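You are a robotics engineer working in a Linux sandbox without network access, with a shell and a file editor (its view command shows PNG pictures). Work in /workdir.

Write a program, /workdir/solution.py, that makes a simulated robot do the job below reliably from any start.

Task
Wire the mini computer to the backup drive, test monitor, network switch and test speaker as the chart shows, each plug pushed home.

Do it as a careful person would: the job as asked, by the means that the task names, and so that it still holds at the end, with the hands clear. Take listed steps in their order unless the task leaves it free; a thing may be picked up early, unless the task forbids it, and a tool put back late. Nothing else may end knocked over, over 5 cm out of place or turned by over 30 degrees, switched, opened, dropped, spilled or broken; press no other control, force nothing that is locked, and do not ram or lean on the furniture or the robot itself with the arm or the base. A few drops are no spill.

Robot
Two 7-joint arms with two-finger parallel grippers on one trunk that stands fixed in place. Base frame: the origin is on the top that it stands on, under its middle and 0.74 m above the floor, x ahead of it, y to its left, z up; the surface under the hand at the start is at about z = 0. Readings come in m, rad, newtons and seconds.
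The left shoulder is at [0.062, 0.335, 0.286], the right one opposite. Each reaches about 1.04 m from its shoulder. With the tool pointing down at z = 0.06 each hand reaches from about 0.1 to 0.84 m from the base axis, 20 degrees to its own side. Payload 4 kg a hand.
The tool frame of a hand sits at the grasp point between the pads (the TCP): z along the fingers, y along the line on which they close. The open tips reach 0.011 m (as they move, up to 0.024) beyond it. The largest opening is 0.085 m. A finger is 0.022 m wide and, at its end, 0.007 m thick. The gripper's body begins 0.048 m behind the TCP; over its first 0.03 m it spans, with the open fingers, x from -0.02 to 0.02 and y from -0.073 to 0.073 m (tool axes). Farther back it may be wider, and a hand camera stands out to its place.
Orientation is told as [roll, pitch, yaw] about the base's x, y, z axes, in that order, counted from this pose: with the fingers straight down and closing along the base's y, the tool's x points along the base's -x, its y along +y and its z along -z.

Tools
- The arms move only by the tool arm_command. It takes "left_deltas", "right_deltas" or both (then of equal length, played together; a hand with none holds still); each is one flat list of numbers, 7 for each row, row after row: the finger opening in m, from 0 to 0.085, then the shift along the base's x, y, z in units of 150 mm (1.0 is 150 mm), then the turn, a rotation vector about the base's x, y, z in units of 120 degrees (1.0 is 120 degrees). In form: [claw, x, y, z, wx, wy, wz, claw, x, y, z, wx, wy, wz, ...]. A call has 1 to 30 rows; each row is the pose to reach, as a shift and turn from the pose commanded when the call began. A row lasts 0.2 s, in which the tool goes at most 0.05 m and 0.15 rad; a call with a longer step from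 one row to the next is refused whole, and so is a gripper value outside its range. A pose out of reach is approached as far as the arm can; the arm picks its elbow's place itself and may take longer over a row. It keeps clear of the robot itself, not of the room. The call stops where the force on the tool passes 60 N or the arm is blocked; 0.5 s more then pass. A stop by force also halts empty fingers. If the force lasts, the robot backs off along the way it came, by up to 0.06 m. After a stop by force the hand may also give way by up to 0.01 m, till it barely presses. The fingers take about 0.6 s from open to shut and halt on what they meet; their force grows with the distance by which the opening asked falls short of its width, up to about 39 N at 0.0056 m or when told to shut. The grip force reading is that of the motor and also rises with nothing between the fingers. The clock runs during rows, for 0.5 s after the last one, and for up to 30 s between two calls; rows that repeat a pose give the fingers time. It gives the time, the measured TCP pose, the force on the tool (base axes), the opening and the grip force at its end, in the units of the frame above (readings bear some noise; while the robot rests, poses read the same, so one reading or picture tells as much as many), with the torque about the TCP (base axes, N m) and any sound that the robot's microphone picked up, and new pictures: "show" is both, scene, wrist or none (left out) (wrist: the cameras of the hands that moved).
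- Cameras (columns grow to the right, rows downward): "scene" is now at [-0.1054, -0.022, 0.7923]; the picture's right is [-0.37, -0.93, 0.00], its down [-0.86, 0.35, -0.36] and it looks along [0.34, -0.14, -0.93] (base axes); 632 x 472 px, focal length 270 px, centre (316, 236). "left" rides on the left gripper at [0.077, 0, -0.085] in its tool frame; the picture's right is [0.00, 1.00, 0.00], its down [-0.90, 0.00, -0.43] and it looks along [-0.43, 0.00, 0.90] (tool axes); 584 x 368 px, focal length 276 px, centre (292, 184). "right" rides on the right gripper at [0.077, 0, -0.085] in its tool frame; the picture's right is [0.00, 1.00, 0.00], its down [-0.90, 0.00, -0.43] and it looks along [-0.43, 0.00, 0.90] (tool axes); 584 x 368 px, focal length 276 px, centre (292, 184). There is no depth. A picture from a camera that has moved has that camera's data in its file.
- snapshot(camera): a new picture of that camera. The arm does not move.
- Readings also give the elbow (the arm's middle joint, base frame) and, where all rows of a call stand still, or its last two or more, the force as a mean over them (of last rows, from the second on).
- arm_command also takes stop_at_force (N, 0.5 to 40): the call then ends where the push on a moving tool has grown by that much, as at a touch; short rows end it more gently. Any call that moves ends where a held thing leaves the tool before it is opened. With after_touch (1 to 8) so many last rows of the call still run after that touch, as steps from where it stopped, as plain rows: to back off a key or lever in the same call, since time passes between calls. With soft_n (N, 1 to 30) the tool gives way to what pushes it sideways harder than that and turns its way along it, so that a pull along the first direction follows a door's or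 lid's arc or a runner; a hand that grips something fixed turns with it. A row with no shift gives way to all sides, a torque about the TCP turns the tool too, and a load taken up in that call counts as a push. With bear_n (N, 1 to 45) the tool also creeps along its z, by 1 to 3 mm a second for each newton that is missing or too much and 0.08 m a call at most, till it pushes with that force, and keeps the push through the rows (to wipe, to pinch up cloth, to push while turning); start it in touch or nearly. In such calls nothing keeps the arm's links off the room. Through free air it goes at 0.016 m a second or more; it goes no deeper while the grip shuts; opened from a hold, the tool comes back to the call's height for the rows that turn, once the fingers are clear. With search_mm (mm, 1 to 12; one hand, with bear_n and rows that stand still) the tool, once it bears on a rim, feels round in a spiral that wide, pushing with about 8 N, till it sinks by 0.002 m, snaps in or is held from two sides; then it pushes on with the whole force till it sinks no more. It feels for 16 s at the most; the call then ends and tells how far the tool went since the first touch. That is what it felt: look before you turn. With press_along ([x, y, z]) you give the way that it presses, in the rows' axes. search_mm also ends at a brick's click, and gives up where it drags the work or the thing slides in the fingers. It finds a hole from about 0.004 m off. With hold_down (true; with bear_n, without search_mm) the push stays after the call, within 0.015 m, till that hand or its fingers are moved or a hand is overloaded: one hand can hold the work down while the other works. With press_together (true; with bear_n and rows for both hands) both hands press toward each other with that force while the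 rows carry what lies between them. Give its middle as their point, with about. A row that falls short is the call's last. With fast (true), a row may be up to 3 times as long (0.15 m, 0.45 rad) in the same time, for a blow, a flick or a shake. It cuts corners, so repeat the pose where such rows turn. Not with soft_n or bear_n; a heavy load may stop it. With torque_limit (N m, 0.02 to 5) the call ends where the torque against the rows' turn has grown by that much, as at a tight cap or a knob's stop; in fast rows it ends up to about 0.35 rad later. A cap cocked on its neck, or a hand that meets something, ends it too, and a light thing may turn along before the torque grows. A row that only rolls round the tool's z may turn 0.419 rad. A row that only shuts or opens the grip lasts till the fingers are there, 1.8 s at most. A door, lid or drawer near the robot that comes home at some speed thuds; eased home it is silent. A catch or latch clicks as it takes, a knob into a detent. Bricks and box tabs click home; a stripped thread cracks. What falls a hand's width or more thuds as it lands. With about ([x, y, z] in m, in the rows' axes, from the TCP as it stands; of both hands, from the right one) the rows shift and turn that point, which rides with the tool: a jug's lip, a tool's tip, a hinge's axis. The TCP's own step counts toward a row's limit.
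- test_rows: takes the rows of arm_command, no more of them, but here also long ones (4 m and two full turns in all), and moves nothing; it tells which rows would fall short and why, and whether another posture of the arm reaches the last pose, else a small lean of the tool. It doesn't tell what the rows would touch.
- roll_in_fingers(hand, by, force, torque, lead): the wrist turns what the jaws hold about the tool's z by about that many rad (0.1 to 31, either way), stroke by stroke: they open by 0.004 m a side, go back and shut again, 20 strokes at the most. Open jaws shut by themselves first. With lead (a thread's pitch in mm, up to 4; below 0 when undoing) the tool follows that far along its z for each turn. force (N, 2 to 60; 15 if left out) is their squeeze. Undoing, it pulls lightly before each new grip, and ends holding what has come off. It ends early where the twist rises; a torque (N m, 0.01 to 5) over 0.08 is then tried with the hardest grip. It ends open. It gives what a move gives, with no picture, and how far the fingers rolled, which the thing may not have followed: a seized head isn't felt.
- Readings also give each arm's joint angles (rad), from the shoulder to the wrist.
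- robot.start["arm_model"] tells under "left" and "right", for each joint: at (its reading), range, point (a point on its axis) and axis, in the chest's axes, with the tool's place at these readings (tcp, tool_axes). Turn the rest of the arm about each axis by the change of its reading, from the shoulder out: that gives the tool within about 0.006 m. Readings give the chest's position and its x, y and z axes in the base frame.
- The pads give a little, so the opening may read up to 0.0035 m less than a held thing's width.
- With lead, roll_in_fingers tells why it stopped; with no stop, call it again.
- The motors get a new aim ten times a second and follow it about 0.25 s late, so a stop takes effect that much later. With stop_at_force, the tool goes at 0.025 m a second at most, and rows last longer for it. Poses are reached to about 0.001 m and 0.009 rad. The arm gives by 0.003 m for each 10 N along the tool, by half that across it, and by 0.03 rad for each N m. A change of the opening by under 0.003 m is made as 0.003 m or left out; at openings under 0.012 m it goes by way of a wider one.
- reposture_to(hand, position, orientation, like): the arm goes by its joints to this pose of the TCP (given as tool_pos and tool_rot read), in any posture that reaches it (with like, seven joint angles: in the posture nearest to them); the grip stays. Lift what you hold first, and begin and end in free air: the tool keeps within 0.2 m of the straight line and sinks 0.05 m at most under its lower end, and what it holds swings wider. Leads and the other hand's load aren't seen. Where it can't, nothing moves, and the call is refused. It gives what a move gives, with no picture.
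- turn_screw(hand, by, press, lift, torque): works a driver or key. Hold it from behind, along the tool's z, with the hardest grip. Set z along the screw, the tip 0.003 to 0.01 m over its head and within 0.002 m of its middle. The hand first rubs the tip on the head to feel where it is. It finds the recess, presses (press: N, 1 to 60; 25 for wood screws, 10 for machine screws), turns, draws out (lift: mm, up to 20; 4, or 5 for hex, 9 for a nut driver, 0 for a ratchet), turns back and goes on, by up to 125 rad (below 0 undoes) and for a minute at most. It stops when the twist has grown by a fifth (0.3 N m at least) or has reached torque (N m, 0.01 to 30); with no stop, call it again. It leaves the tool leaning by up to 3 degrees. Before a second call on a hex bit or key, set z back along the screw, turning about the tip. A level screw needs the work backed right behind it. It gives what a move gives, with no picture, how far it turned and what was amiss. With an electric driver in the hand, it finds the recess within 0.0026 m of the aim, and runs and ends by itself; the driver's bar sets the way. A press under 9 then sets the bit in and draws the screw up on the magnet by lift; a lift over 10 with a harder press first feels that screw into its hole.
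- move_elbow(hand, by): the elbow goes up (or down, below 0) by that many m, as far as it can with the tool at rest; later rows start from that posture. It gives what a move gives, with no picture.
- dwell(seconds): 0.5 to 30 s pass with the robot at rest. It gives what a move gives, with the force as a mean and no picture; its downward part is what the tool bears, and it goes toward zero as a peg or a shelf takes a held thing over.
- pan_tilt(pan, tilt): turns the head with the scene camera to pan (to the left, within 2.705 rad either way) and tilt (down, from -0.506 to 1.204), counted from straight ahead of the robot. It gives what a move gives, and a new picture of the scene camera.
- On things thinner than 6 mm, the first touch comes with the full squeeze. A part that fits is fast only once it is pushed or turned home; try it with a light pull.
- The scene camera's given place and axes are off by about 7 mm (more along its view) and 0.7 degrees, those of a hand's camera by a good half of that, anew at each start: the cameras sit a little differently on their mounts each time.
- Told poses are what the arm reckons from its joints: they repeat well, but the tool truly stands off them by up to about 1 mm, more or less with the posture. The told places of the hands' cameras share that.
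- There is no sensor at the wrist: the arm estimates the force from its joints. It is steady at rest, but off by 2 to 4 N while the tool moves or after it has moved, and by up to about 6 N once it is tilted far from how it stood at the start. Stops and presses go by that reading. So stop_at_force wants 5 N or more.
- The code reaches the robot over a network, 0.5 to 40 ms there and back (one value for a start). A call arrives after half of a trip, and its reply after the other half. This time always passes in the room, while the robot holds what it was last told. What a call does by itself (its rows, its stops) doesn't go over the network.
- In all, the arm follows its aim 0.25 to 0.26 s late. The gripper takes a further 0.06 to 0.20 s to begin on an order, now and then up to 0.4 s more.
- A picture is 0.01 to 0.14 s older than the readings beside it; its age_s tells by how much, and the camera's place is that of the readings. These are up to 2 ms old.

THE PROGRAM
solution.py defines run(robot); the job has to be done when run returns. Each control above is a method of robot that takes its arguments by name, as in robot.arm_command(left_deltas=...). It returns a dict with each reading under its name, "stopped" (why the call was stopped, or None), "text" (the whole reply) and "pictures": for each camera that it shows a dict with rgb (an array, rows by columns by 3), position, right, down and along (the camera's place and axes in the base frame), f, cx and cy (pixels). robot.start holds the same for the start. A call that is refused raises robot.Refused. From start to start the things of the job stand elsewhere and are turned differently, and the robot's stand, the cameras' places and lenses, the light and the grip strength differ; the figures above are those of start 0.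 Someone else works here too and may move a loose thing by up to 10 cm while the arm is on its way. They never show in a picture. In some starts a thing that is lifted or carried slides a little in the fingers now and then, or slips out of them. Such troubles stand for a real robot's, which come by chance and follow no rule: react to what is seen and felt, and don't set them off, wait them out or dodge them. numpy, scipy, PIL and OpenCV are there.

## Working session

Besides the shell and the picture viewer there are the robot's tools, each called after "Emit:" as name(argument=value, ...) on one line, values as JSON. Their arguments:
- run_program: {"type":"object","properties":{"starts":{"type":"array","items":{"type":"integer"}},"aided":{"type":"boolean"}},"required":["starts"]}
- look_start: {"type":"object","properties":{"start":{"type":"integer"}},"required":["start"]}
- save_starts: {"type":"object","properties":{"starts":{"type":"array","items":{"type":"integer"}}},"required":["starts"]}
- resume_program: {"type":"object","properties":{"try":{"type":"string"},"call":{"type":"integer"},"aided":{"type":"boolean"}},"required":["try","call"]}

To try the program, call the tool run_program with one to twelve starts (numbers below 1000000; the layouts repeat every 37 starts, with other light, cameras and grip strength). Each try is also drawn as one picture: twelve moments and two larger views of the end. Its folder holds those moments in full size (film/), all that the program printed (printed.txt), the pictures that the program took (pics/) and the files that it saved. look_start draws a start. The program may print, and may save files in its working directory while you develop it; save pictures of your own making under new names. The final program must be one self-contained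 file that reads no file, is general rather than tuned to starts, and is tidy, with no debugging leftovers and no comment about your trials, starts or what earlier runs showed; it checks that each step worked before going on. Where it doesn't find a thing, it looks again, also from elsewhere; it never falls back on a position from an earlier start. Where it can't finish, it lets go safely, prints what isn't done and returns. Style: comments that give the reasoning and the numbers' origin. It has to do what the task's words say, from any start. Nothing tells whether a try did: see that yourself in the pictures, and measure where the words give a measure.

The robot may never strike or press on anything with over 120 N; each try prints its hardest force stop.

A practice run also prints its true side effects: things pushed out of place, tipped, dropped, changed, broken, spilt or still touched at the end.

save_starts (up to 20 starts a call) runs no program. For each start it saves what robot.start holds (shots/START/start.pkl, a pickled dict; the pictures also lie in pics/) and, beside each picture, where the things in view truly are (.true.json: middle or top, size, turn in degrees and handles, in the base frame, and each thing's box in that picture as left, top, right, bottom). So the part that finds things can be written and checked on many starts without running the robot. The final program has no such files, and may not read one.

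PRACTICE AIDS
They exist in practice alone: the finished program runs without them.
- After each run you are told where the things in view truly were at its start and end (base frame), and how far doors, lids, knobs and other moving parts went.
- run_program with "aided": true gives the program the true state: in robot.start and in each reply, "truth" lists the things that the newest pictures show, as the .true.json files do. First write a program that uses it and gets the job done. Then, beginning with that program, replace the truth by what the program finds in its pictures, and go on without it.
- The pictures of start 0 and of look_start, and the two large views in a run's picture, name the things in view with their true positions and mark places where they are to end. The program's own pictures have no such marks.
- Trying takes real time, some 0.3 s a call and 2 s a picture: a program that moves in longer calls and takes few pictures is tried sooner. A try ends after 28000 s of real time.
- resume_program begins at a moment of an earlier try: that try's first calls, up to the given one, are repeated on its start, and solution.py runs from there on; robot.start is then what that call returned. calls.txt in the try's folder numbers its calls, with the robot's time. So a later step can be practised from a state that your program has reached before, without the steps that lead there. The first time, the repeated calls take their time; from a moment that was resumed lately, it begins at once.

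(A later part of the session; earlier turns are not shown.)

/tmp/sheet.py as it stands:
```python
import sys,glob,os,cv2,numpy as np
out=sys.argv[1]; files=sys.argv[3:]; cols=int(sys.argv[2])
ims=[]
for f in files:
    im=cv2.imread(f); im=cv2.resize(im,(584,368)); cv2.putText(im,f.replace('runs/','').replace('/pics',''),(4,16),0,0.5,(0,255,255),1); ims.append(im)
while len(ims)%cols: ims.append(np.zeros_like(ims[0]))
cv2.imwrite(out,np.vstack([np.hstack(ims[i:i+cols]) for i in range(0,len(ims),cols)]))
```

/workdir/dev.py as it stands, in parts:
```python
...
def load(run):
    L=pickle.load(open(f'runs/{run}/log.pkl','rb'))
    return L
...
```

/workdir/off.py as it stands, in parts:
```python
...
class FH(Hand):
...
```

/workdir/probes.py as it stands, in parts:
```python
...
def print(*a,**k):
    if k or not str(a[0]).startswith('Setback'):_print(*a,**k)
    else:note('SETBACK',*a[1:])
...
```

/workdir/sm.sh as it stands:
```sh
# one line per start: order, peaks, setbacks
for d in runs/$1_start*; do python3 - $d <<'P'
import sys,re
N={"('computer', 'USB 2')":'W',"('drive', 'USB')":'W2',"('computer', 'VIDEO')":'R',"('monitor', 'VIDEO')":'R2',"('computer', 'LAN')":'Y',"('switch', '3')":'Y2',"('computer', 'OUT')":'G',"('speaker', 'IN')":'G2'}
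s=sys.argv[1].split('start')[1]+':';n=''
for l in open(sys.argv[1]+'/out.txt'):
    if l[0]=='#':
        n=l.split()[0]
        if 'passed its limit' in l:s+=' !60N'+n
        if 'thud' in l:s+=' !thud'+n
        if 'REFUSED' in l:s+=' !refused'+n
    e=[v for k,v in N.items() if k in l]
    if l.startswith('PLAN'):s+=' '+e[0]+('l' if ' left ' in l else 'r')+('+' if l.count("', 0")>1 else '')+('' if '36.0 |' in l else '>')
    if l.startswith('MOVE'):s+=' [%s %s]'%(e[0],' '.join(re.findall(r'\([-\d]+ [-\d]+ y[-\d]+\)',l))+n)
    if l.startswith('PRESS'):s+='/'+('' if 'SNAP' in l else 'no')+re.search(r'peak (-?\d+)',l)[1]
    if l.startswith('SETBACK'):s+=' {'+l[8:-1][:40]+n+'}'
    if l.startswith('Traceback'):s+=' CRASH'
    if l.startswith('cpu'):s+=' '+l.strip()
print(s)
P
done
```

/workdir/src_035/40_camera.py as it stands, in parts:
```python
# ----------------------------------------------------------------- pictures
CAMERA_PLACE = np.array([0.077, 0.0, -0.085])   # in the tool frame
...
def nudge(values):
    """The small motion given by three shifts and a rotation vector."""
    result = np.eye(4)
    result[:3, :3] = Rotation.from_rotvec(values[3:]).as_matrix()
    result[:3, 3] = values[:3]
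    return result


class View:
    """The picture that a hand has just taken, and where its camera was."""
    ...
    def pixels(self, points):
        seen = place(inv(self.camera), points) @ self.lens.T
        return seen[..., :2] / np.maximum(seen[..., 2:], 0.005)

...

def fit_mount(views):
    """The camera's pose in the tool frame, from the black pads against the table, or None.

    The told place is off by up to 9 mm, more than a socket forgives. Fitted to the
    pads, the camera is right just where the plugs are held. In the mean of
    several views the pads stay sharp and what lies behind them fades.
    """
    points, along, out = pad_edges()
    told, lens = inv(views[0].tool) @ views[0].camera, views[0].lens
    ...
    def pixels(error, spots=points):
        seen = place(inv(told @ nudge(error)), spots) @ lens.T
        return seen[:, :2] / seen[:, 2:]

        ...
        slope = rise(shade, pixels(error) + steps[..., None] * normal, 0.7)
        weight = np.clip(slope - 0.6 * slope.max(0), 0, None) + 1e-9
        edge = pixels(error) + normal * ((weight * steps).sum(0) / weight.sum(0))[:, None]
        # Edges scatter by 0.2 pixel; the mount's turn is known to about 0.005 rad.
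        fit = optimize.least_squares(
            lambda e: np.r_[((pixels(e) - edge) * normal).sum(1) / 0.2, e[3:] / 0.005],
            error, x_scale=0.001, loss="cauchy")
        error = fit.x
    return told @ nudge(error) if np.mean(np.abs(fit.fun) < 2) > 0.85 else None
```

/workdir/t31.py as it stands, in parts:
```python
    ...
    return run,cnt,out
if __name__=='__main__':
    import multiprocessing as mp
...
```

Emit:
run_program(starts=[1483,1484,1485,1489,1492,1493,1494,1495,1499,1503,1510,1516])

```text
start 1483: the program ran to its end; ended at 73 s after 26 calls; force stops 0; side effects: none; picture: runs/035_start1483/film.png
truly, at the start (base frame, m): white usb lead middle [0.237, 0.156, 0.003]; white plug middle [0.265, 0.067, 0.006], turned -122.0 degrees; white plug middle [0.329, 0.169, 0.006], turned -122.0 degrees; red video lead middle [0.218, 0.199, 0.003]; red plug middle [0.329, 0.057, 0.006], turned -88.0 degrees; red plug middle [0.318, 0.369, 0.006], turned -88.0 degrees; yellow network lead middle [0.206, -0.167, 0.003]; yellow plug middle [0.25, -0.075, 0.007], turned -68.0 degrees; yellow plug middle [0.302, -0.204, 0.007], turned -68.0 degrees; green audio lead middle [0.181, -0.197, 0.003]; green plug middle [0.24, -0.004, 0.006], turned -73.0 degrees; green plug middle [0.337, -0.325, 0.006], turned -73.0 degrees; backup drive middle [0.444, 0.177, 0.055], turned -93.0 degrees; test monitor middle [0.458, 0.334, 0.101], turned -90.0 degrees; network switch middle [0.429, -0.223, 0.031], turned -90.0 degrees; test speaker middle [0.457, -0.364, 0.075], turned -92.0 degrees
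truly, at the end (base frame, m): white usb lead middle [0.237, 0.156, 0.003]; white plug middle [0.265, 0.067, 0.006], turned -122.0 degrees; white plug middle [0.329, 0.169, 0.006], turned -122.0 degrees; red video lead middle [0.218, 0.199, 0.003]; red plug middle [0.329, 0.057, 0.006], turned -88.0 degrees; red plug middle [0.318, 0.369, 0.006], turned -88.0 degrees; yellow network lead middle [0.206, -0.167, 0.003]; yellow plug middle [0.25, -0.075, 0.007], turned -68.0 degrees; yellow plug middle [0.302, -0.204, 0.007], turned -68.0 degrees; green audio lead middle [0.181, -0.197, 0.003]; green plug middle [0.24, -0.004, 0.006], turned -73.0 degrees; green plug middle [0.337, -0.325, 0.006], turned -73.0 degrees; security module middle [0.232, -0.709, 0.019], turned -90.0 degrees; coin cell middle [0.28, -0.759, 0.014], turned -90.0 degrees; flash module middle [0.28, -0.709, 0.024], turned -90.0 degrees
Not done: no lead is plugged in

start 1484: the program ran to its end; ended at 1526 s after 593 calls; force stops 0; side effects: none; picture: runs/035_start1484/film.png
truly, at the start (base frame, m): white usb lead middle [0.207, 0.018, 0.003]; white plug middle [0.267, -0.053, 0.006], turned -100.0 degrees; white plug middle [0.288, 0.065, 0.006], turned -100.0 degrees; red video lead middle [0.236, 0.135, 0.004]; red plug middle [0.347, -0.021, 0.006], turned -90.0 degrees; red plug middle [0.344, 0.292, 0.006], turned -90.0 degrees; yellow network lead middle [0.232, -0.174, 0.003]; yellow plug middle [0.332, -0.149, 0.007], turned -118.0 degrees; yellow plug middle [0.265, -0.272, 0.007], turned -118.0 degrees; green audio lead middle [0.163, -0.278, 0.003]; green plug middle [0.244, -0.093, 0.006], turned -80.0 degrees; green plug middle [0.302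, -0.424, 0.006], turned -80.0 degrees; test speaker middle [0.435, -0.466, 0.075], turned -101.0 degrees; backup drive middle [0.446, 0.074, 0.055], turned -86.0 degrees; network switch middle [0.436, -0.319, 0.031], turned -80.0 degrees; mini computer middle [0.443, -0.108, 0.032], turned -89.0 degrees
truly, at the end (base frame, m): white usb lead middle [0.318, 0.014, 0.032]; white plug middle [0.388, -0.047, 0.036], turned -90.0 degrees; white plug middle [0.388, 0.075, 0.036], turned -90.0 degrees; red video lead middle [0.285, 0.074, 0.014]; red plug middle [0.388, -0.087, 0.036], turned -91.0 degrees; red plug middle [0.388, 0.235, 0.036], turned -90.0 degrees; yellow network lead middle [0.315, -0.265, 0.031]; yellow plug middle [0.391, -0.198, 0.036], turned -90.0 degrees; yellow plug middle [0.391, -0.333, 0.036], turned -90.0 degrees; green audio lead middle [0.28, -0.292, 0.013]; green plug middle [0.391, -0.127, 0.036], turned -90.0 degrees; green plug middle [0.391, -0.471, 0.036], turned -91.0 degrees; security module middle [0.232, -0.809, 0.019], turned -90.0 degrees; network card middle [0.267, -0.747, 0.04], turned -90.0 degrees; flash module middle [0.28, -0.809, 0.024], turned -90.0 degrees; coin cell middle [0.28, -0.859, 0.014], turned -90.0 degrees
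All plugs are home.

start 1485: the program ran to its end; ended at 1138 s after 482 calls; force stops 0; side effects: none; picture: runs/035_start1485/film.png
truly, at the start (base frame, m): white usb lead middle [0.235, 0.15, 0.004]; white plug middle [0.272, 0.066, 0.006], turned -116.0 degrees; white plug middle [0.327, 0.175, 0.006], turned -114.0 degrees; red video lead middle [0.238, 0.198, 0.004]; red plug middle [0.354, 0.048, 0.006], turned -87.0 degrees; red plug middle [0.336, 0.36, 0.006], turned -86.0 degrees; yellow network lead middle [0.249, -0.122, 0.004]; yellow plug middle [0.331, -0.054, 0.007], turned -95.0 degrees; yellow plug middle [0.319, -0.193, 0.007], turned -95.0 degrees; green audio lead middle [0.182, -0.234, 0.003]; green plug middle [0.26, -0.048, 0.006], turned -79.0 degrees; green plug middle [0.324, -0.378, 0.006], turned -79.0 degrees; backup drive middle [0.458, 0.181, 0.055], turned -90.0 degrees; test monitor middle [0.458, 0.334, 0.101], turned -90.0 degrees; network switch middle [0.449, -0.204, 0.031], turned -89.0 degrees; test speaker middle [0.448, -0.354, 0.075], turned -83.0 degrees
truly, at the end (base frame, m): white usb lead middle [0.317, 0.122, 0.029]; white plug middle [0.388, 0.061, 0.036], turned -91.0 degrees; white plug middle [0.388, 0.181, 0.036], turned -90.0 degrees; red video lead middle [0.297, 0.185, 0.024]; red plug middle [0.388, 0.02, 0.036], turned -90.0 degrees; red plug middle [0.388, 0.335, 0.036], turned -90.0 degrees; yellow network lead middle [0.313, -0.16, 0.031]; yellow plug middle [0.39, -0.089, 0.036], turned -90.0 degrees; yellow plug middle [0.39, -0.221, 0.036], turned -90.0 degrees; green audio lead middle [0.277, -0.181, 0.014]; green plug middle [0.391, -0.019, 0.036], turned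 -90.0 degrees; green plug middle [0.391, -0.346, 0.036], turned -91.0 degrees; security module middle [0.232, -0.709, 0.019], turned -90.0 degrees; coin cell middle [0.28, -0.759, 0.014], turned -90.0 degrees; flash module middle [0.28, -0.709, 0.024], turned -90.0 degrees
All plugs are home.

start 1489: the program ran to its end; ended at 1276 s after 498 calls; force stops 0; side effects: none; picture: runs/035_start1489/film.png
truly, at the start (base frame, m): white usb lead middle [0.235, -0.044, 0.003]; white plug middle [0.325, -0.067, 0.006], turned -64.0 degrees; white plug middle [0.273, 0.041, 0.006], turned -64.0 degrees; red video lead middle [0.167, 0.043, 0.003]; red plug middle [0.27, -0.118, 0.006], turned -92.0 degrees; red plug middle [0.282, 0.195, 0.006], turned -92.0 degrees; yellow network lead middle [0.234, -0.364, 0.003]; yellow plug middle [0.3, -0.285, 0.007], turned -84.0 degrees; yellow plug middle [0.316, -0.424, 0.007], turned -82.0 degrees; green audio lead middle [0.228, -0.329, 0.003]; green plug middle [0.341, -0.161, 0.006], turned -90.0 degrees; green plug middle [0.343, -0.497, 0.006], turned -90.0 degrees; test speaker middle [0.448, -0.504, 0.075], turned -93.0 degrees; graphics card middle [0.436, -0.797, 0.04], turned -90.0 degrees; backup drive middle [0.425, 0.021, 0.055], turned -86.0 degrees; network card middle [0.267, -0.797, 0.04], turned -90.0 degrees
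truly, at the end (base frame, m): white usb lead middle [0.318, -0.038, 0.032]; white plug middle [0.388, -0.098, 0.036], turned -90.0 degrees; white plug middle [0.388, 0.023, 0.036], turned -90.0 degrees; red video lead middle [0.283, 0.023, 0.015]; red plug middle [0.388, -0.138, 0.036], turned -90.0 degrees; red plug middle [0.388, 0.185, 0.036], turned -90.0 degrees; yellow network lead middle [0.314, -0.312, 0.03]; yellow plug middle [0.39, -0.248, 0.036], turned -90.0 degrees; yellow plug middle [0.39, -0.376, 0.036], turned -90.0 degrees; green audio lead middle [0.277, -0.341, 0.014]; green plug middle [0.391, -0.178, 0.036], turned -90.0 degrees; green plug middle [0.391, -0.504, 0.036], turned -90.0 degrees; network card middle [0.267, -0.797, 0.04], turned -90.0 degrees; security module middle [0.232, -0.859, 0.019], turned -90.0 degrees; flash module middle [0.28, -0.859, 0.024], turned -90.0 degrees; coin cell middle [0.28, -0.909, 0.014], turned -90.0 degrees
All plugs are home.

start 1492: the program ran to its end; ended at 1116 s after 455 calls; force stops 0; side effects: none; picture: runs/035_start1492/film.png
truly, at the start (base frame, m): white usb lead middle [0.232, 0.049, 0.003]; white plug middle [0.292, -0.023, 0.006], turned -100.0 degrees; white plug middle [0.313, 0.095, 0.006], turned -100.0 degrees; red video lead middle [0.181, 0.04, 0.003]; red plug middle [0.321, -0.089, 0.006], turned -78.0 degrees; red plug middle [0.254, 0.216, 0.006], turned -78.0 degrees; yellow network lead middle [0.218, -0.267, 0.003]; yellow plug middle [0.284, -0.188, 0.007], turned -83.0 degrees; yellow plug middle [0.301, -0.328, 0.007], turned -83.0 degrees; green audio lead middle [0.167, -0.3, 0.003]; green plug middle [0.247, -0.115, 0.006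], turned -80.0 degrees; green plug middle [0.307, -0.446, 0.006], turned -80.0 degrees; test speaker middle [0.448, -0.448, 0.075], turned -97.0 degrees; network switch middle [0.458, -0.313, 0.031], turned -90.0 degrees; backup drive middle [0.436, 0.072, 0.055], turned -96.0 degrees; mini computer middle [0.45, -0.111, 0.032], turned -92.0 degrees
truly, at the end (base frame, m): white usb lead middle [0.318, 0.01, 0.032]; white plug middle [0.388, -0.05, 0.036], turned -90.0 degrees; white plug middle [0.388, 0.07, 0.036], turned -90.0 degrees; red video lead middle [0.284, 0.072, 0.015]; red plug middle [0.388, -0.09, 0.036], turned -90.0 degrees; red plug middle [0.388, 0.236, 0.036], turned -90.0 degrees; yellow network lead middle [0.314, -0.264, 0.029]; yellow plug middle [0.39, -0.2, 0.036], turned -91.0 degrees; yellow plug middle [0.39, -0.33, 0.036], turned -90.0 degrees; green audio lead middle [0.274, -0.287, 0.014]; green plug middle [0.391, -0.13, 0.036], turned -90.0 degrees; green plug middle [0.391, -0.451, 0.036], turned -91.0 degrees; security module middle [0.232, -0.809, 0.019], turned -90.0 degrees; network card middle [0.267, -0.747, 0.04], turned -90.0 degrees; flash module middle [0.28, -0.809, 0.024], turned -90.0 degrees; coin cell middle [0.28, -0.859, 0.014], turned -90.0 degrees
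All plugs are home.

start 1493: the program ran to its end; ended at 1121 s after 468 calls; force stops 0; side effects: none; picture: runs/035_start1493/film.png
truly, at the start (base frame, m): white usb lead middle [0.232, 0.148, 0.003]; white plug middle [0.292, 0.077, 0.006], turned -100.0 degrees; white plug middle [0.312, 0.196, 0.006], turned -100.0 degrees; red video lead middle [0.195, 0.156, 0.003]; red plug middle [0.325, 0.017, 0.006], turned -82.0 degrees; red plug middle [0.281, 0.327, 0.006], turned -82.0 degrees; yellow network lead middle [0.19, -0.155, 0.003]; yellow plug middle [0.273, -0.095, 0.007], turned -97.0 degrees; yellow plug middle [0.255, -0.234, 0.007], turned -97.0 degrees; green audio lead middle [0.158, -0.209, 0.003]; green plug middle [0.227, -0.019, 0.006], turned -76.0 degrees; green plug middle [0.307, -0.345, 0.006], turned -76.0 degrees; network switch middle [0.449, -0.217, 0.031], turned -86.0 degrees; backup drive middle [0.431, 0.175, 0.055], turned -95.0 degrees; test speaker middle [0.44, -0.365, 0.075], turned -99.0 degrees; test monitor middle [0.435, 0.337, 0.101], turned -90.0 degrees
truly, at the end (base frame, m): white usb lead middle [0.316, 0.116, 0.032]; white plug middle [0.388, 0.06, 0.036], turned -90.0 degrees; white plug middle [0.388, 0.172, 0.036], turned -90.0 degrees; red video lead middle [0.282, 0.179, 0.015]; red plug middle [0.388, 0.02, 0.036], turned -90.0 degrees; red plug middle [0.388, 0.338, 0.036], turned -90.0 degrees; yellow network lead middle [0.316, -0.162, 0.029]; yellow plug middle [0.39, -0.09, 0.036], turned -90.0 degrees; yellow plug middle [0.39, -0.234, 0.036], turned -90.0 degrees; green audio lead middle [0.283, -0.194, 0.014]; green plug middle [0.391, -0.367, 0.036], turned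 -90.0 degrees; security module middle [0.232, -0.709, 0.019], turned -90.0 degrees; coin cell middle [0.28, -0.759, 0.014], turned -90.0 degrees; flash module middle [0.28, -0.709, 0.024], turned -90.0 degrees
All plugs are home.

start 1494: the program ran to its end; ended at 1132 s after 474 calls; force stops 0; side effects: none; picture: runs/035_start1494/film.png
truly, at the start (base frame, m): white usb lead middle [0.255, -0.016, 0.003]; white plug middle [0.347, -0.03, 0.006], turned -59.0 degrees; white plug middle [0.284, 0.073, 0.006], turned -58.0 degrees; red video lead middle [0.209, 0.186, 0.004]; red plug middle [0.314, 0.03, 0.006], turned -89.0 degrees; red plug middle [0.321, 0.342, 0.006], turned -90.0 degrees; yellow network lead middle [0.205, -0.129, 0.003]; yellow plug middle [0.295, -0.079, 0.007], turned -103.0 degrees; yellow plug middle [0.262, -0.215, 0.007], turned -103.0 degrees; green audio lead middle [0.176, -0.188, 0.003]; green plug middle [0.267, -0.007, 0.006], turned -82.0 degrees; green plug middle [0.308, -0.34, 0.006], turned -82.0 degrees; backup drive middle [0.458, 0.181, 0.055], turned -90.0 degrees; test monitor middle [0.458, 0.334, 0.101], turned -90.0 degrees; mini computer middle [0.454, -0.006, 0.032], turned -92.0 degrees; network switch middle [0.436, -0.222, 0.031], turned -92.0 degrees
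truly, at the end (base frame, m): white usb lead middle [0.318, 0.119, 0.028]; white plug middle [0.388, 0.056, 0.036], turned -92.0 degrees; white plug middle [0.388, 0.181, 0.036], turned -90.0 degrees; red video lead middle [0.282, 0.175, 0.014]; red plug middle [0.388, 0.015, 0.036], turned -90.0 degrees; red plug middle [0.388, 0.335, 0.036], turned -90.0 degrees; yellow network lead middle [0.316, -0.167, 0.03]; yellow plug middle [0.39, -0.095, 0.036], turned -90.0 degrees; yellow plug middle [0.391, -0.239, 0.036], turned -90.0 degrees; green audio lead middle [0.282, -0.196, 0.014]; green plug middle [0.391, -0.025, 0.036], turned -90.0 degrees; green plug middle [0.391, -0.367, 0.036], turned -90.0 degrees; security module middle [0.232, -0.709, 0.019], turned -90.0 degrees; coin cell middle [0.28, -0.759, 0.014], turned -90.0 degrees; flash module middle [0.28, -0.709, 0.024], turned -90.0 degrees
All plugs are home.

start 1495: the program ran to its end; ended at 1185 s after 472 calls; force stops 0; side effects: none; picture: runs/035_start1495/film.png
truly, at the start (base frame, m): white usb lead middle [0.163, 0.056, 0.003]; white plug middle [0.222, -0.016, 0.006], turned -100.0 degrees; white plug middle [0.243, 0.102, 0.006], turned -100.0 degrees; red video lead middle [0.131, 0.057, 0.003]; red plug middle [0.294, -0.041, 0.006], turned -66.0 degrees; red plug middle [0.167, 0.245, 0.006], turned -66.0 degrees; yellow network lead middle [0.219, -0.271, 0.003]; yellow plug middle [0.296, -0.204, 0.007], turned -92.0 degrees; yellow plug middle [0.292, -0.344, 0.007], turned -92.0 degrees; green audio lead middle [0.159, -0.29, 0.003]; green plug middle [0.296, -0.142, 0.006], turned -99.0 degrees; green plug middle [0.244, -0.473, 0.006],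 turned -99.0 degrees; test speaker middle [0.4, -0.458, 0.075], turned -87.0 degrees; backup drive middle [0.394, 0.079, 0.055], turned -90.0 degrees; wiring chart middle [0.608, -0.115, 0.133], turned -89.0 degrees; mini computer middle [0.408, -0.101, 0.032], turned -90.0 degrees
truly, at the end (base frame, m): white usb lead middle [0.267, 0.02, 0.031]; white plug middle [0.338, -0.039, 0.036], turned -90.0 degrees; white plug middle [0.338, 0.079, 0.036], turned -90.0 degrees; red video lead middle [0.231, 0.078, 0.015]; red plug middle [0.338, -0.079, 0.036], turned -90.0 degrees; red plug middle [0.338, 0.235, 0.036], turned -90.0 degrees; yellow network lead middle [0.264, -0.254, 0.03]; yellow plug middle [0.34, -0.189, 0.036], turned -90.0 degrees; yellow plug middle [0.341, -0.319, 0.036], turned -90.0 degrees; green audio lead middle [0.229, -0.276, 0.013]; green plug middle [0.341, -0.119, 0.036], turned -90.0 degrees; green plug middle [0.341, -0.458, 0.036], turned -90.0 degrees; network card middle [0.217, -0.747, 0.04], turned -90.0 degrees; security module middle [0.182, -0.809, 0.019], turned -90.0 degrees; flash module middle [0.23, -0.809, 0.024], turned -90.0 degrees; coin cell middle [0.23, -0.859, 0.014], turned -90.0 degrees
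All plugs are home.

start 1499: the program ran to its end; ended at 4168 s after 1736 calls; force stops 0; side effects: none; picture: runs/035_start1499/film.png
truly, at the start (base frame, m): white usb lead middle [0.25, 0.038, 0.006]; white plug middle [0.298, -0.036, 0.006], turned -88.0 degrees; white plug middle [0.293, 0.084, 0.006], turned -89.0 degrees; red video lead middle [0.192, 0.175, 0.003]; red plug middle [0.29, 0.013, 0.006], turned -87.0 degrees; red plug middle [0.276, 0.326, 0.006], turned -88.0 degrees; yellow network lead middle [0.159, -0.091, 0.005]; yellow plug middle [0.202, -0.007, 0.007], turned -74.0 degrees; yellow plug middle [0.256, -0.117, 0.007], turned -63.0 degrees; green audio lead middle [0.161, -0.131, 0.004]; green plug middle [0.251, 0.049, 0.006], turned -84.0 degrees; green plug middle [0.292, -0.286, 0.006], turned -85.0 degrees; backup drive middle [0.457, 0.176, 0.055], turned -90.0 degrees; network switch middle [0.45, -0.215, 0.031], turned -88.0 degrees; test speaker middle [0.442, -0.352, 0.075], turned -87.0 degrees; mini computer middle [0.458, -0.001, 0.032], turned -90.0 degrees
truly, at the end (base frame, m): white usb lead middle [0.34, 0.136, 0.032]; white plug middle [0.37, 0.058, 0.01], turned -102.0 degrees; white plug middle [0.388, 0.176, 0.036], turned -90.0 degrees; red video lead middle [0.291, 0.149, 0.015]; red plug middle [0.379, 0.037, 0.036], turned -93.0 degrees; red plug middle [0.388, 0.335, 0.036], turned -90.0 degrees; yellow network lead middle [0.319, -0.139, 0.034]; yellow plug middle [0.374, -0.073, 0.036], turned -91.0 degrees; yellow plug middle [0.391, -0.233, 0.036], turned -90.0 degrees; green audio lead middle [0.28, -0.177, 0.014]; green plug middle [0.379, -0.003, 0.036],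 turned -93.0 degrees; green plug middle [0.39, -0.354, 0.036], turned -89.0 degrees; security module middle [0.232, -0.709, 0.019], turned -90.0 degrees; coin cell middle [0.28, -0.759, 0.014], turned -90.0 degrees; flash module middle [0.28, -0.709, 0.024], turned -90.0 degrees
Not done: computer USB 2

start 1503: the program ran to its end; ended at 1681 s after 609 calls; force stops 0; side effects: none; picture: runs/035_start1503/film.png
truly, at the start (base frame, m): white usb lead middle [0.256, 0.158, 0.003]; white plug middle [0.331, 0.103, 0.006], turned -86.0 degrees; white plug middle [0.323, 0.223, 0.006], turned -86.0 degrees; red video lead middle [0.183, 0.17, 0.003]; red plug middle [0.304, 0.023, 0.006], turned -85.0 degrees; red plug middle [0.279, 0.335, 0.006], turned -85.0 degrees; yellow network lead middle [0.206, -0.17, 0.006]; yellow plug middle [0.268, -0.09, 0.007], turned -81.0 degrees; yellow plug middle [0.294, -0.23, 0.007], turned -85.0 degrees; green audio lead middle [0.203, -0.203, 0.004]; green plug middle [0.297, -0.024, 0.006], turned -83.0 degrees; green plug middle [0.326, -0.358, 0.006], turned -84.0 degrees; backup drive middle [0.445, 0.168, 0.055], turned -88.0 degrees; test speaker middle [0.434, -0.347, 0.075], turned -93.0 degrees; mini computer middle [0.439, -0.008, 0.032], turned -90.0 degrees; network switch middle [0.458, -0.213, 0.031], turned -90.0 degrees
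truly, at the end (base frame, m): white usb lead middle [0.317, 0.111, 0.032]; white plug middle [0.388, 0.054, 0.036], turned -90.0 degrees; white plug middle [0.388, 0.169, 0.036], turned -90.0 degrees; red video lead middle [0.284, 0.175, 0.014]; red plug middle [0.388, 0.014, 0.036], turned -90.0 degrees; red plug middle [0.388, 0.338, 0.036], turned -90.0 degrees; yellow network lead middle [0.315, -0.162, 0.025]; yellow plug middle [0.39, -0.096, 0.036], turned -90.0 degrees; yellow plug middle [0.39, -0.23, 0.036], turned -90.0 degrees; green audio lead middle [0.293, -0.189, 0.018]; green plug middle [0.391, -0.026, 0.036], turned -90.0 degrees; green plug middle [0.391, -0.348, 0.036], turned -90.0 degrees; security module middle [0.232, -0.709, 0.019], turned -90.0 degrees; coin cell middle [0.28, -0.759, 0.014], turned -90.0 degrees; flash module middle [0.28, -0.709, 0.024], turned -90.0 degrees
All plugs are home.

start 1510: the program ran to its end; ended at 1207 s after 491 calls; force stops 1, the hardest at 60 N; side effects: none; picture: runs/035_start1510/film.png
truly, at the start (base frame, m): white usb lead middle [0.208, 0.023, 0.005]; white plug middle [0.265, -0.051, 0.006], turned -102.0 degrees; white plug middle [0.289, 0.066, 0.006], turned -103.0 degrees; red video lead middle [0.202, 0.08, 0.006]; red plug middle [0.324, -0.053, 0.006], turned -80.0 degrees; red plug middle [0.277, 0.256, 0.006], turned -81.0 degrees; yellow network lead middle [0.247, -0.265, 0.003]; yellow plug middle [0.329, -0.203, 0.007], turned -96.0 degrees; yellow plug middle [0.314, -0.343, 0.007], turned -96.0 degrees; green audio lead middle [0.182, -0.268, 0.003]; green plug middle [0.325, -0.126, 0.006], turned -101.0 degrees; green plug middle [0.258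, -0.455, 0.006], turned -101.0 degrees; test speaker middle [0.439, -0.442, 0.075], turned -88.0 degrees; backup drive middle [0.452, 0.076, 0.055], turned -93.0 degrees; network switch middle [0.431, -0.307, 0.031], turned -86.0 degrees; mini computer middle [0.452, -0.1, 0.032], turned -87.0 degrees
truly, at the end (base frame, m): white usb lead middle [0.317, 0.018, 0.029]; white plug middle [0.388, -0.04, 0.036], turned -89.0 degrees; white plug middle [0.388, 0.075, 0.036], turned -90.0 degrees; red video lead middle [0.298, 0.073, 0.025]; red plug middle [0.388, -0.079, 0.036], turned -90.0 degrees; red plug middle [0.388, 0.235, 0.036], turned -90.0 degrees; yellow network lead middle [0.316, -0.261, 0.031]; yellow plug middle [0.39, -0.189, 0.036], turned -90.0 degrees; yellow plug middle [0.39, -0.333, 0.036], turned -90.0 degrees; green audio lead middle [0.274, -0.27, 0.014]; green plug middle [0.391, -0.119, 0.036], turned -90.0 degrees; green plug middle [0.391, -0.442, 0.036], turned -90.0 degrees; security module middle [0.232, -0.809, 0.019], turned -90.0 degrees; network card middle [0.267, -0.747, 0.04], turned -90.0 degrees; flash module middle [0.28, -0.809, 0.024], turned -90.0 degrees; coin cell middle [0.28, -0.859, 0.014], turned -90.0 degrees
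All plugs are home.

start 1516: the program ran to its end; ended at 1251 s after 492 calls; force stops 0; side effects: none; picture: runs/035_start1516/film.png
truly, at the start (base frame, m): white usb lead middle [0.207, 0.134, 0.003]; white plug middle [0.273, 0.069, 0.006], turned -94.0 degrees; white plug middle [0.282, 0.189, 0.006], turned -94.0 degrees; red video lead middle [0.186, 0.195, 0.003]; red plug middle [0.286, 0.032, 0.006], turned -93.0 degrees; red plug middle [0.304, 0.344, 0.006], turned -93.0 degrees; yellow network lead middle [0.206, -0.123, 0.003]; yellow plug middle [0.3, -0.083, 0.007], turned -110.0 degrees; yellow plug middle [0.252, -0.215, 0.007], turned -110.0 degrees; green audio lead middle [0.151, -0.185, 0.003]; green plug middle [0.267, -0.02, 0.006], turned -91.0 degrees; green plug middle [0.259, -0.356, 0.006], turned -91.0 degrees; test speaker middle [0.431, -0.358, 0.075], turned -96.0 degrees; network switch middle [0.448, -0.217, 0.031], turned -88.0 degrees; backup drive middle [0.453, 0.181, 0.055], turned -94.0 degrees; mini computer middle [0.442, -0.002, 0.032], turned -91.0 degrees
truly, at the end (base frame, m): white usb lead middle [0.318, 0.12, 0.032]; white plug middle [0.388, 0.06, 0.036], turned -90.0 degrees; white plug middle [0.388, 0.181, 0.036], turned -90.0 degrees; red video lead middle [0.285, 0.184, 0.014]; red plug middle [0.388, 0.02, 0.036], turned -90.0 degrees; red plug middle [0.388, 0.349, 0.036], turned -90.0 degrees; yellow network lead middle [0.316, -0.162, 0.03]; yellow plug middle [0.39, -0.09, 0.036], turned -90.0 degrees; yellow plug middle [0.391, -0.233, 0.036], turned -90.0 degrees; green audio lead middle [0.28, -0.189, 0.014]; green plug middle [0.391, -0.02, 0.036], turned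 -90.0 degrees; green plug middle [0.391, -0.358, 0.036], turned -90.0 degrees; security module middle [0.232, -0.709, 0.019], turned -90.0 degrees; coin cell middle [0.28, -0.759, 0.014], turned -90.0 degrees; flash module middle [0.28, -0.709, 0.024], turned -90.0 degrees
All plugs are home.
```

```bash
cd /workdir; sh sm.sh 035 | cut -c1-1800; cut -c1-170 runs/035_start1483/out.txt
```

```text
1483: {the right camera does not show the pads #12} {the right camera does not show the pads #24} cpu 2
1484: Yl/15 [R (359 -20 y0) (201 -167 y0)#122] Wl/20 W2l/23 [G (254 -91 y10) (201 -87 y0)#243] [G (206 -81 y7) (326 -127 y0)#266] [G (326 -128 y-8) (201 -47 y0)#289] Rl+/21 R2r/15 Y2l/16 [G (294 12 y34) (317 -134 y32)#473] Gl> Gl/19 G2r+/29 cpu 72
1485: Yl/19 [R (364 49 y3) (349 21 y0)#112] Wl/15 W2l/18 Rl/20 R2r/16 Y2l/14 Gl/21 G2l/16 cpu 55
1489: Yl/17 [R (281 -118 y-2) (274 -137 y0)#125] Wl/21 W2l/19 [G (350 -160 y1) (349 -197 y0)#248] Rl/19 R2r/19 Y2r/17 Gr/13 G2r+/11 cpu 58
1492: Wl/19 W2l/13 Yl/18 [G (257 -114 y10) (274 -150 y0)#214] Rl/17 R2r/15 Y2l/16 Gl/17 G2r+/18 cpu 52
1493: Wl/17 W2r/20 Rr/18 R2r/21 Yr/15 Y2l/32 Gl/16 G2l+/14 cpu 55
1494: Yl+/18 [R (326 31 y1) (198 -44 y0)#118] Wl/18 [G (284 43 y31) (349 -24 y30)#182] W2l/24 Rl/18 R2r/18 Y2l/15 Gl/19 G2l+/11 cpu 57
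1495: Yl/12 [R (305 -37 y24) (301 -79 y0)#115] Wl/15 W2l/29 Rl/24 R2r+/19 Y2l/14 Gl/8 [G2 (252 -475 y-13) (275 -478 y0)#399] G2r> G2r+/22 cpu 63
1499: Yl/26 [G (260 51 y7) (224 -19 y0)#115] [G (225 -19 y-9) (199 -39 y0)#138] [R (306 15 y0) (249 101 y0)#177] [G (212 -11 y1) (349 -19 y0)#200] Wl+ {the socket is no longer where it was#245} [W (281 -65 y1) (176 154 y-21)#261] Wr> {the fingers did not shut on the plug alo#272} [R (249 102 y6) (241 139 y0)#284] [W (283 -70 y-12) (196 79 y0)#311] Wr> [W (263 34 y-80) (351 184 y-77)#384] Wr> {the fingers did not shut on the plug alo#395} [R (242 140 y5) (218 159 y0)#407] W2r {the fingers did not shut on the plug alo#455} [Y2 (184 48 y-145) (191 -53 y0)#467] [Y2 (202 -60 y-24) (341 -193 y0)#491] {the fingers did not shut on the plug alo#501} [W2 (216 -62 y-67) (341 196 y-74)#537] W2r> W2r+/22 [Y2 (263 22 y3) (191 -53 y0)#607] [W (384 62 y-4) (346 219 y-30)#696] {the fingers did not shut on the plug alo#706} [W (383 58 y-10) (346 99 y0)#718] {the fingers did not shut on the plug alo#728} [W (384 57 y-10) (346 259 y30)#740] {the fingers did not shut on the plug alo#750} Rr/13 R2r/18 Y2l/15 [G (386 128 y-4) (314 -1 y-3)#909] Gl> {the left arm cannot rise#926} {the left arm cannot rise#932} {the left arm cannot rise#938} {the left arm cannot rise#944} {the left arm cannot rise#950} {the left arm cannot rise#956} {the left arm cannot rise#962} {the left arm cannot rise#968} {the left arm cannot rise#974} {the left arm cannot rise#980} {the left arm cannot rise#986} {the left arm cannot rise#992} G2l/13 Wr+ {the plug is no longer where it was#1100} [W (381 60 y-7) (342 137 y30)#1116] Wr+ {the right arm was stopped on its way#1122} [W (381 60 y-7) (342 137 y30)#1138] Wr+ {the fingers did not shut on the plug alo#1148} {a plug is nowhere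 to be seen#1239} [R (365 37 y-5) (239 56 y0)#1267] Rl+/16 Gl/17 {a plug is nowhere to be seen#1436} {a plug is nowhere to be seen#1516} {a plug
1503: Wl/22 W2l/24 Rl/15 R2r/15 Yr/24 Y2l/14 Gl/14 G2r> G2r> [G2 (366 -292 y37) (342 -377 y33)#423] G2r> G2r> !thud#457 G2l+ {the plug has slid in the fingers#503} [G2 (334 -325 y22) (324 -388 y0)#515] G2r> G2r> G2l/21 cpu 136
1510: Yl/15 [R (335 -52 y10) (199 -80 y0)#117] Wl/24 W2l/21 Rr/22 R2r/25 !60N#332 Y2l+/16 Gl/21 G2r+/26 cpu 65
1516: Wl/20 Yl/18 [R (297 36 y-1) (348 20 y0)#150] W2r/17 Rr/15 R2r/19 Y2l/15 Gl/17 G2r> G2l/18 cpu 68
#1 rep l t3 (479.5 279.9 620.4 | y26.4 l39.2 r-24.0) F [-3.   0.2 -3.8] o85.1 q [ 0.2 -0.2 -0.   1.3  0.2  1.3  2.3] ey0.35 
#2 rep r t6 (264.2 -87.2 270.2 | y-0.2 l-24.8 r-0.2) F [ 0.7 -1.2 -0.4] o85.1 q [ 0.6  0.3 -0.   1.7 -0.2  1.5  2.6] ey-0.26 
#3 arm r t7 (239.7 -60.0 159.9 | y-0.2 l-24.9 r-0.2) F [ 0.3 -0.8 -0.6] o85.1 q [ 0.7  0.5 -0.1  1.9 -0.3  1.1  2.6] ey-0.22 
#4 arm r t11 (239.9 -60.0 89.9 | y-0.2 l-24.9 r-0.1) F [ 0.5 -0.4 -1.1] o85.1 q [ 0.7  0.6 -0.1  2.  -0.3  0.9  2.6] ey-0.19 PIC
#5 arm r t12 (239.5 -99.8 89.8 | y-0.2 l-24.8 r-0.1) F [ 0.9 -0.6 -0.7] o85.1 q [ 0.6  0.6 -0.1  2.  -0.3  0.9  2.7] ey-0.21 PIC
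#6 arm r t13 (239.3 -139.7 89.9 | y-0.2 l-24.8 r-0.1) F [ 0.3 -0.3 -0.7] o85.1 q [ 0.5  0.5 -0.1  2.1 -0.3  0.9  2.8] ey-0.23 PIC
#7 arm r t15 (210.2 -59.8 89.6 | y-0.2 l-24.8 r-0.1) F [ 1.2 -0.5 -1. ] o85.1 q [ 0.7  0.6 -0.1  2.  -0.3  0.9  2.6] ey-0.19 PIC
#8 arm r t16 (210.1 -99.8 89.8 | y-0.2 l-24.8 r-0.1) F [-0.7  0.1 -0.2] o85.1 q [ 0.6  0.5 -0.1  2.1 -0.3  0.8  2.7] ey-0.21 PIC
#9 arm r t18 (209.9 -140.1 90.2 | y-0.2 l-24.8 r-0.1) F [ 0.3 -0.5  0.3] o85.1 q [ 0.5  0.5 -0.1  2.2 -0.3  0.8  2.7] ey-0.23 PIC
#10 arm r t20 (269.5 -59.8 90.2 | y-0.2 l-24.8 r-0.1) F [-1.2 -0.1  0.6] o85.1 q [ 0.6  0.6 -0.1  1.9 -0.3  1.   2.6] ey-0.19 PIC
#11 arm r t21 (269.5 -99.5 89.9 | y-0.2 l-24.8 r-0.1) F [-0.1  0.2  0.1] o85.1 q [ 0.6  0.6 -0.1  2.  -0.3  1.   2.7] ey-0.21 PIC
#12 arm r t22 (269.5 -139.9 89.7 | y-0.2 l-24.8 r-0.1) F [-0.5 -0.3 -0.5] o85.1 q [ 0.5  0.6 -0.   2.  -0.2  0.9  2.8] ey-0.23 PIC
SETBACK the right camera does not show the pads clearly
#13 arm r t31 (285.2 -143.1 270.2 | y-0.2 l-24.7 r-0.1) F [ 0.1  0.8 -1.1] o85.1 q [ 0.4  0.3 -0.1  1.7 -0.2  1.5  2.7] ey-0.28 
#14 rep r t32 (263.9 -86.9 269.7 | y-0.1 l-24.8 r-0.3) F [-0.1 -1.1  0.3] o85.1 q [ 0.6  0.3 -0.1  1.7 -0.2  1.5  2.6] ey-0.26 
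#15 arm r t33 (240.0 -60.0 159.5 | y-0.2 l-25.0 r-0.2) F [0.7 0.2 0.1] o85.1 q [ 0.7  0.5 -0.1  1.9 -0.3  1.1  2.6] ey-0.22 
#16 arm r t37 (239.8 -59.8 90.1 | y-0.2 l-24.8 r-0.1) F [-0.3 -0.6 -1.3] o85.1 q [ 0.6  0.6 -0.1  2.  -0.3  0.9  2.6] ey-0.19 PIC
#17 arm r t38 (239.7 -100.1 89.9 | y-0.2 l-24.8 r-0.1) F [ 0.  -0.4 -1.4] o85.1 q [ 0.6  0.6 -0.1  2.  -0.3  0.9  2.7] ey-0.21 PIC
#18 arm r t40 (239.6 -139.9 89.6 | y-0.1 l-24.8 r-0.1) F [-0.6  0.3 -0.5] o85.1 q [ 0.5  0.5 -0.1  2.1 -0.3  0.9  2.8] ey-0.23 PIC
#19 arm r t41 (209.7 -59.9 89.4 | y-0.2 l-24.8 r-0.1) F [-0.4  0.9 -1. ] o85.1 q [ 0.7  0.6 -0.1  2.  -0.3  0.9  2.6] ey-0.19 PIC
#20 arm r t43 (209.9 -100.0 90.2 | y-0.1 l-24.8 r-0.1) F [1.  0.9 0.4] o85.1 q [ 0.6  0.5 -0.1  2.1 -0.3  0.8  2.7] ey-0.21 PIC
#21 arm r t44 (209.9 -139.7 89.9 | y-0.2 l-24.8 r-0.1) F [0.3 0.3 0.4] o85.1 q [ 0.5  0.5 -0.1  2.2 -0.3  0.8  2.8] ey-0.23 PIC
#22 arm r t46 (269.8 -59.8 89.7 | y-0.2 l-24.8 r-0.1) F [ 0.1  0.  -0.2] o85.1 q [ 0.6  0.6 -0.1  1.9 -0.3  1.   2.6] ey-0.19 PIC
#23 arm r t47 (269.8 -99.8 90.3 | y-0.1 l-24.8 r-0.1) F [-0.4 -0.6 -1.1] o85.1 q [ 0.5  0.6 -0.1  2.  -0.3  1.   2.7] ey-0.21 PIC
#24 arm r t49 (269.8 -139.9 89.7 | y-0.1 l-24.8 r-0.1) F [-0.6  0.5 -0.6] o85.1 q [ 0.5  0.6 -0.   2.  -0.2  0.9  2.8] ey-0.23 PIC
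SETBACK the right camera does not show the pads clearly
#25 arm r t57 (285.0 -142.9 270.3 | y-0.2 l-24.8 r-0.1) F [ 0.8 -0.5 -1.3] o85.1 q [ 0.5  0.3 -0.   1.7 -0.2  1.5  2.7] ey-0.28 
#26 rep r t73 (120.3 -849.6 419.5 | y-44.9 l0.1 r-0.1) F [-0.4 -0.3 -1.5] o85.1 q [-1.4  0.5  0.1  0.8 -0.   1.8 -2.4] ey-0.55 
cpu 2
```

```bash
cd /workdir && P=runs/035_start1483/pics; ls $P/*.png | sed 's/.*\///' | tr '\n' ' '; python3 /tmp/sheet.py /tmp/a.png 3 $(ls $P/0[0-9][1-9]_*.png $P/0[1-9]0_*.png | sort | head -9)
```

```text
000_left.png 000_right.png 000_scene.png 005_right.png 006_right.png 008_right.png 009_right.png 010_right.png 011_right.png 013_right.png 014_right.png 015_right.png 020_right.png 022_right.png 023_right.png 024_right.png 025_right.png 027_right.png 028_right.png 029_right.png 030_right.png 
```

View /tmp/a.png

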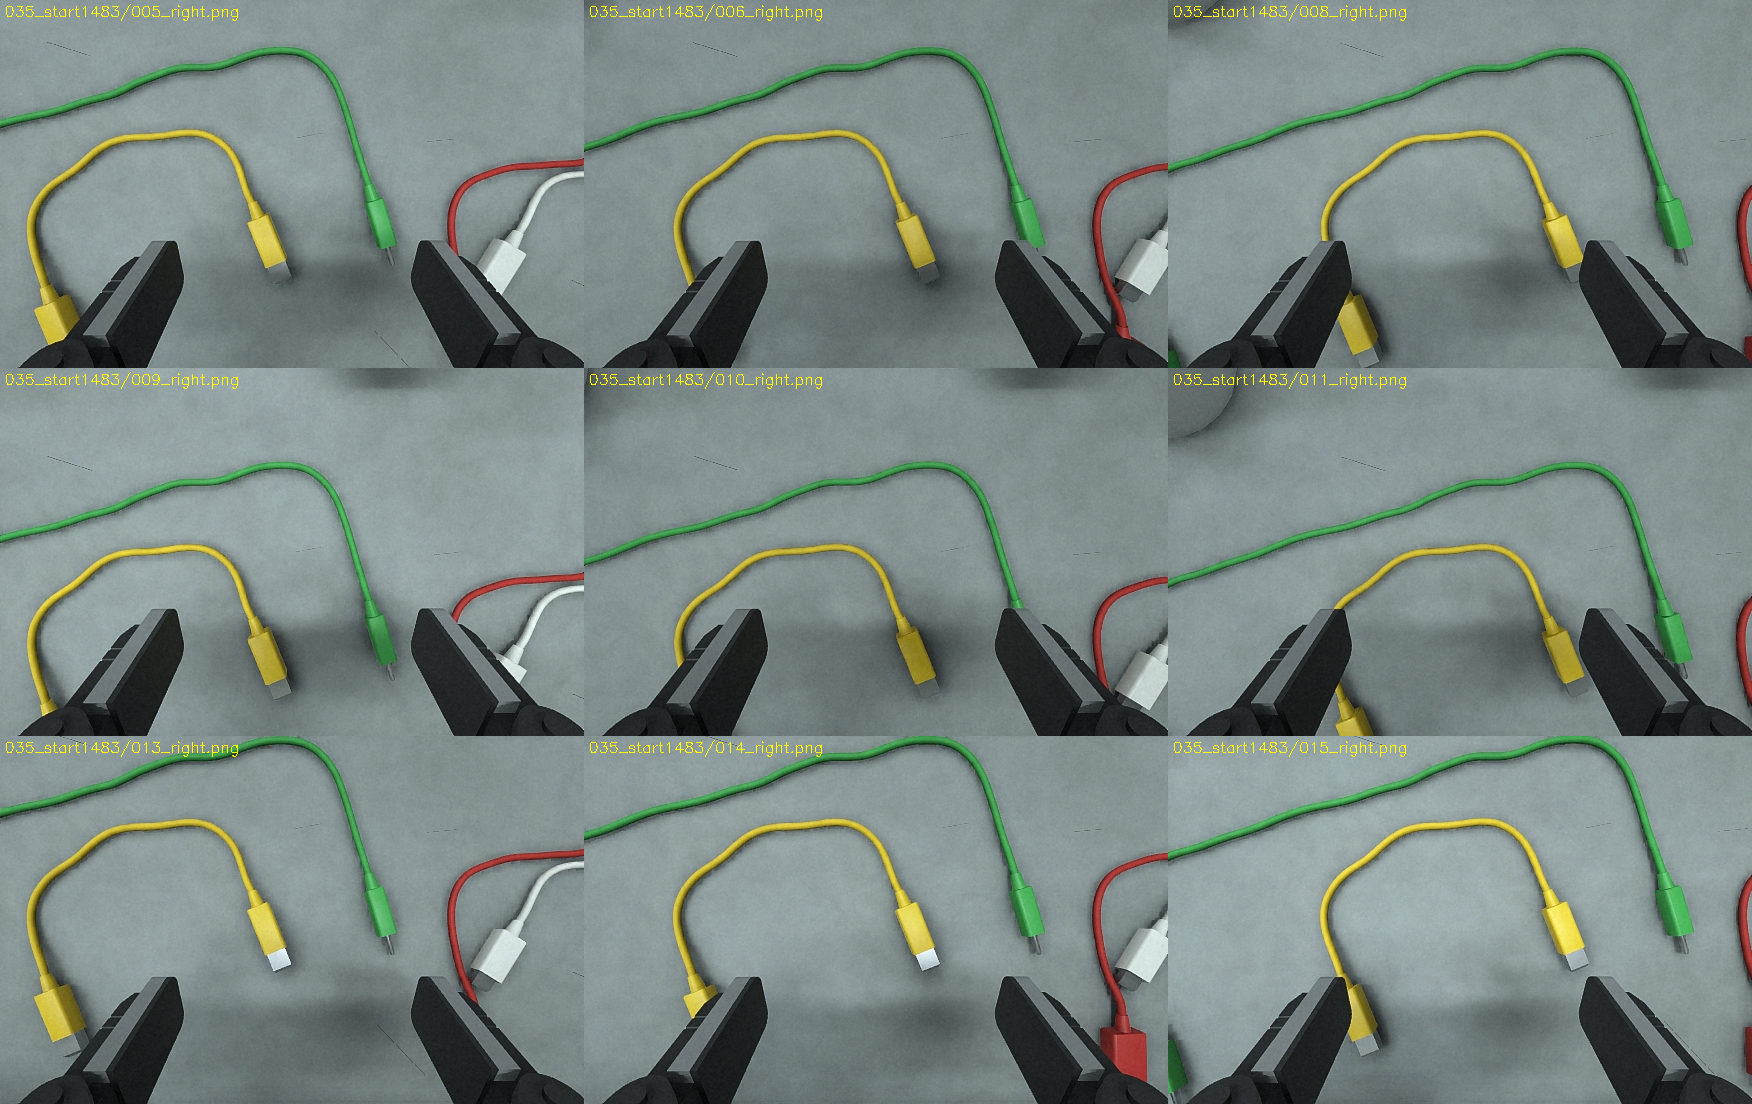

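```bash
cd /workdir && cat > t32.py <<'E'
from off import *
import inspect,re
src=open('src/40_camera.py').read()
s=src[src.index('def fit_mount'):].replace('def fit_mount','def fit_dbg').replace("    return told @ nudge(error) if","    return error,fit.fun,edge,pixels(error),shade,slope.max(0)\n    return told @ nudge(error) if")
exec(s)
if __name__=='__main__':
    L=[FH(r) for n,name,kw,r in load('035_start1483')[1:] if r['pictures']]
    V=[View(h) for h in L]
    for k in (2,3,9):
        e,f,edge,px,shade,sl=fit_dbg(V[:k]);print(k,e*1000,np.mean(abs(f)<2));print(f.round(1));print(sl.round(0))
    im=cv2.resize(np.dstack([shade]*3)[220:368,40:560].astype(np.uint8),None,fx=3,fy=3,interpolation=cv2.INTER_CUBIC)
    for a,b in zip(edge,px):
        cv2.circle(im,tuple(np.round((a+.5-[40,220])*3).astype(int)),2,(0,0,255),-1);cv2.circle(im,tuple(np.round((b+.5-[40,220])*3).astype(int)),1,(0,255,0),-1)
    cv2.imwrite('/tmp/a.png',im)
E
python3 t32.py
```

```text
2 [-2.175 -0.555 14.037 -1.558 10.841  1.795] 0.4647887323943662
[  9.6 -11.9  -3.8  -0.    8.2  -9.7  -6.   11.    8.3  13.6  -0.1  -5.8   5.3 -13.2  -8.8  -3.3   4.2  14.5  13.7  12.7   0.7  -0.2   5.4 -11.2  -1.8  -0.5   4.5   5.7  -4.9   3.4   9.3  -0.4  -0.9
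   0.6   0.1  -0.8   0.6   0.1   0.    0.2   0.8  -1.1  -0.6  -0.5  -0.6  -0.5  -1.1   0.3  -0.2  -0.2   6.7   7.6   7.2   7.2   7.8   6.6   8.1   7.2   6.8   7.6   6.3   7.9  -0.4  -0.5   0.4   0.1
  -0.7  -0.9  -0.3   2.2   0.4]
[  5.   5.   3.   3.   5.   4.   3.   3.   2.   2.   2.   2.   2.   3.   2.   0.   0.   0.   2.   2.   1.  -0.   1.   1.   2.   3.   2.   2.   3.   3.  78.  94. 101.  78. 117.  95.  72.  97.  77.
 117.  98.  91. 103. 107. 116.  99. 103.  81.  87. 106. 102.  84. 112.  86. 102. 118.  94. 123.  98. 111. 128. 108. 116. 104. 105.  54.  60.  57.]
3 [ -3.559  -2.399  16.114 -23.754  21.822  -0.656] 0.4788732394366197
[  7.9   0.3  -1.  -11.9  -4.   -9.7  -8.5  -8.9   4.1   0.2  13.8  -9.9  -3.    8.6   6.3   0.3 -12.9  -6.    7.4  16.1  -5.7  12.7  -0.4  14.5   2.2  -4.6  15.9  14.7   7.4  10.4  -0.1  -0.7   0.4
   9.6   3.8   1.1   0.5   0.5  -0.7  -0.5  -1.6  -1.9  -1.5  -2.7  -3.6  -3.5  -5.5  -3.5  -4.7  -5.7   0.3   1.1  -0.1   1.1   0.7  -0.2   0.9  -0.4   0.1   0.2  -0.4   0.5  -0.2  -0.   11.9  -0.6
  -0.5  -0.5  -4.8   4.4  -0.1]
[  3.   3.   3.   2.   2.   3.   2.   3.   2.   1.   2.   2.   3.   2.   1.   1.   6.  16.  13.   4.   1.   1.   2.   2.   2.   1.   5.   8.   4.  71.  89.  95.  79.  49.  13.  86.  77.  95.  94.
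 104.  88. 106. 102.  91.  90.  92.  84.  96.  90.  89.  81.  91. 114.  87. 113.  97.  99. 124.  88. 123. 102. 113. 101. 106.  48.  30.  48.  69.]
9 [-0.969 -1.619 14.419 -5.445  4.008  5.394] 0.49295774647887325
[  0.1  -4.8   6.9  -2.5  -5.2 -14.5  -4.3 -15.   -8.2  12.1  10.   12.8  10.2  14.6   1.1  -5.7  -0.1  -5.5  -8.5  10.   14.3   1.6   6.5  -4.  -11.2   8.2  16.1 -12.6   8.5  -4.    0.3  -9.3  -9.5
  -7.5  14.5   0.1   0.2  -0.4   0.2  -0.3   0.7  -0.5  -0.8  -0.1  -0.2   0.1  -0.4  -0.6  -0.1  -0.2   1.4   0.1   1.2   0.4   0.9   0.9  -0.4   0.9  -0.2  -0.6   0.2  -1.3 -11.6 -11.7  -2.2  -3.3
 -12.2 -12.3  -1.1   0.8   1.1]
[  1.   1.   1.   1.   1.   4.   1.   1.   1.   1.   0.   3.   1.   1.   1.   1.   5.   3.   4.   4.   1.  -0.   0.   1.   1.   1.   0.   0.   2.   1.  76.  96.  93.  82.   1.  80.  98. 101.  85.
 110. 100.  87. 107. 106. 108. 100. 102.  95.  79.  85. 104. 103.  90. 119.  85. 109. 116. 101. 126.  95. 113. 119. 111. 108.  62.  43.  50.  59.]
```

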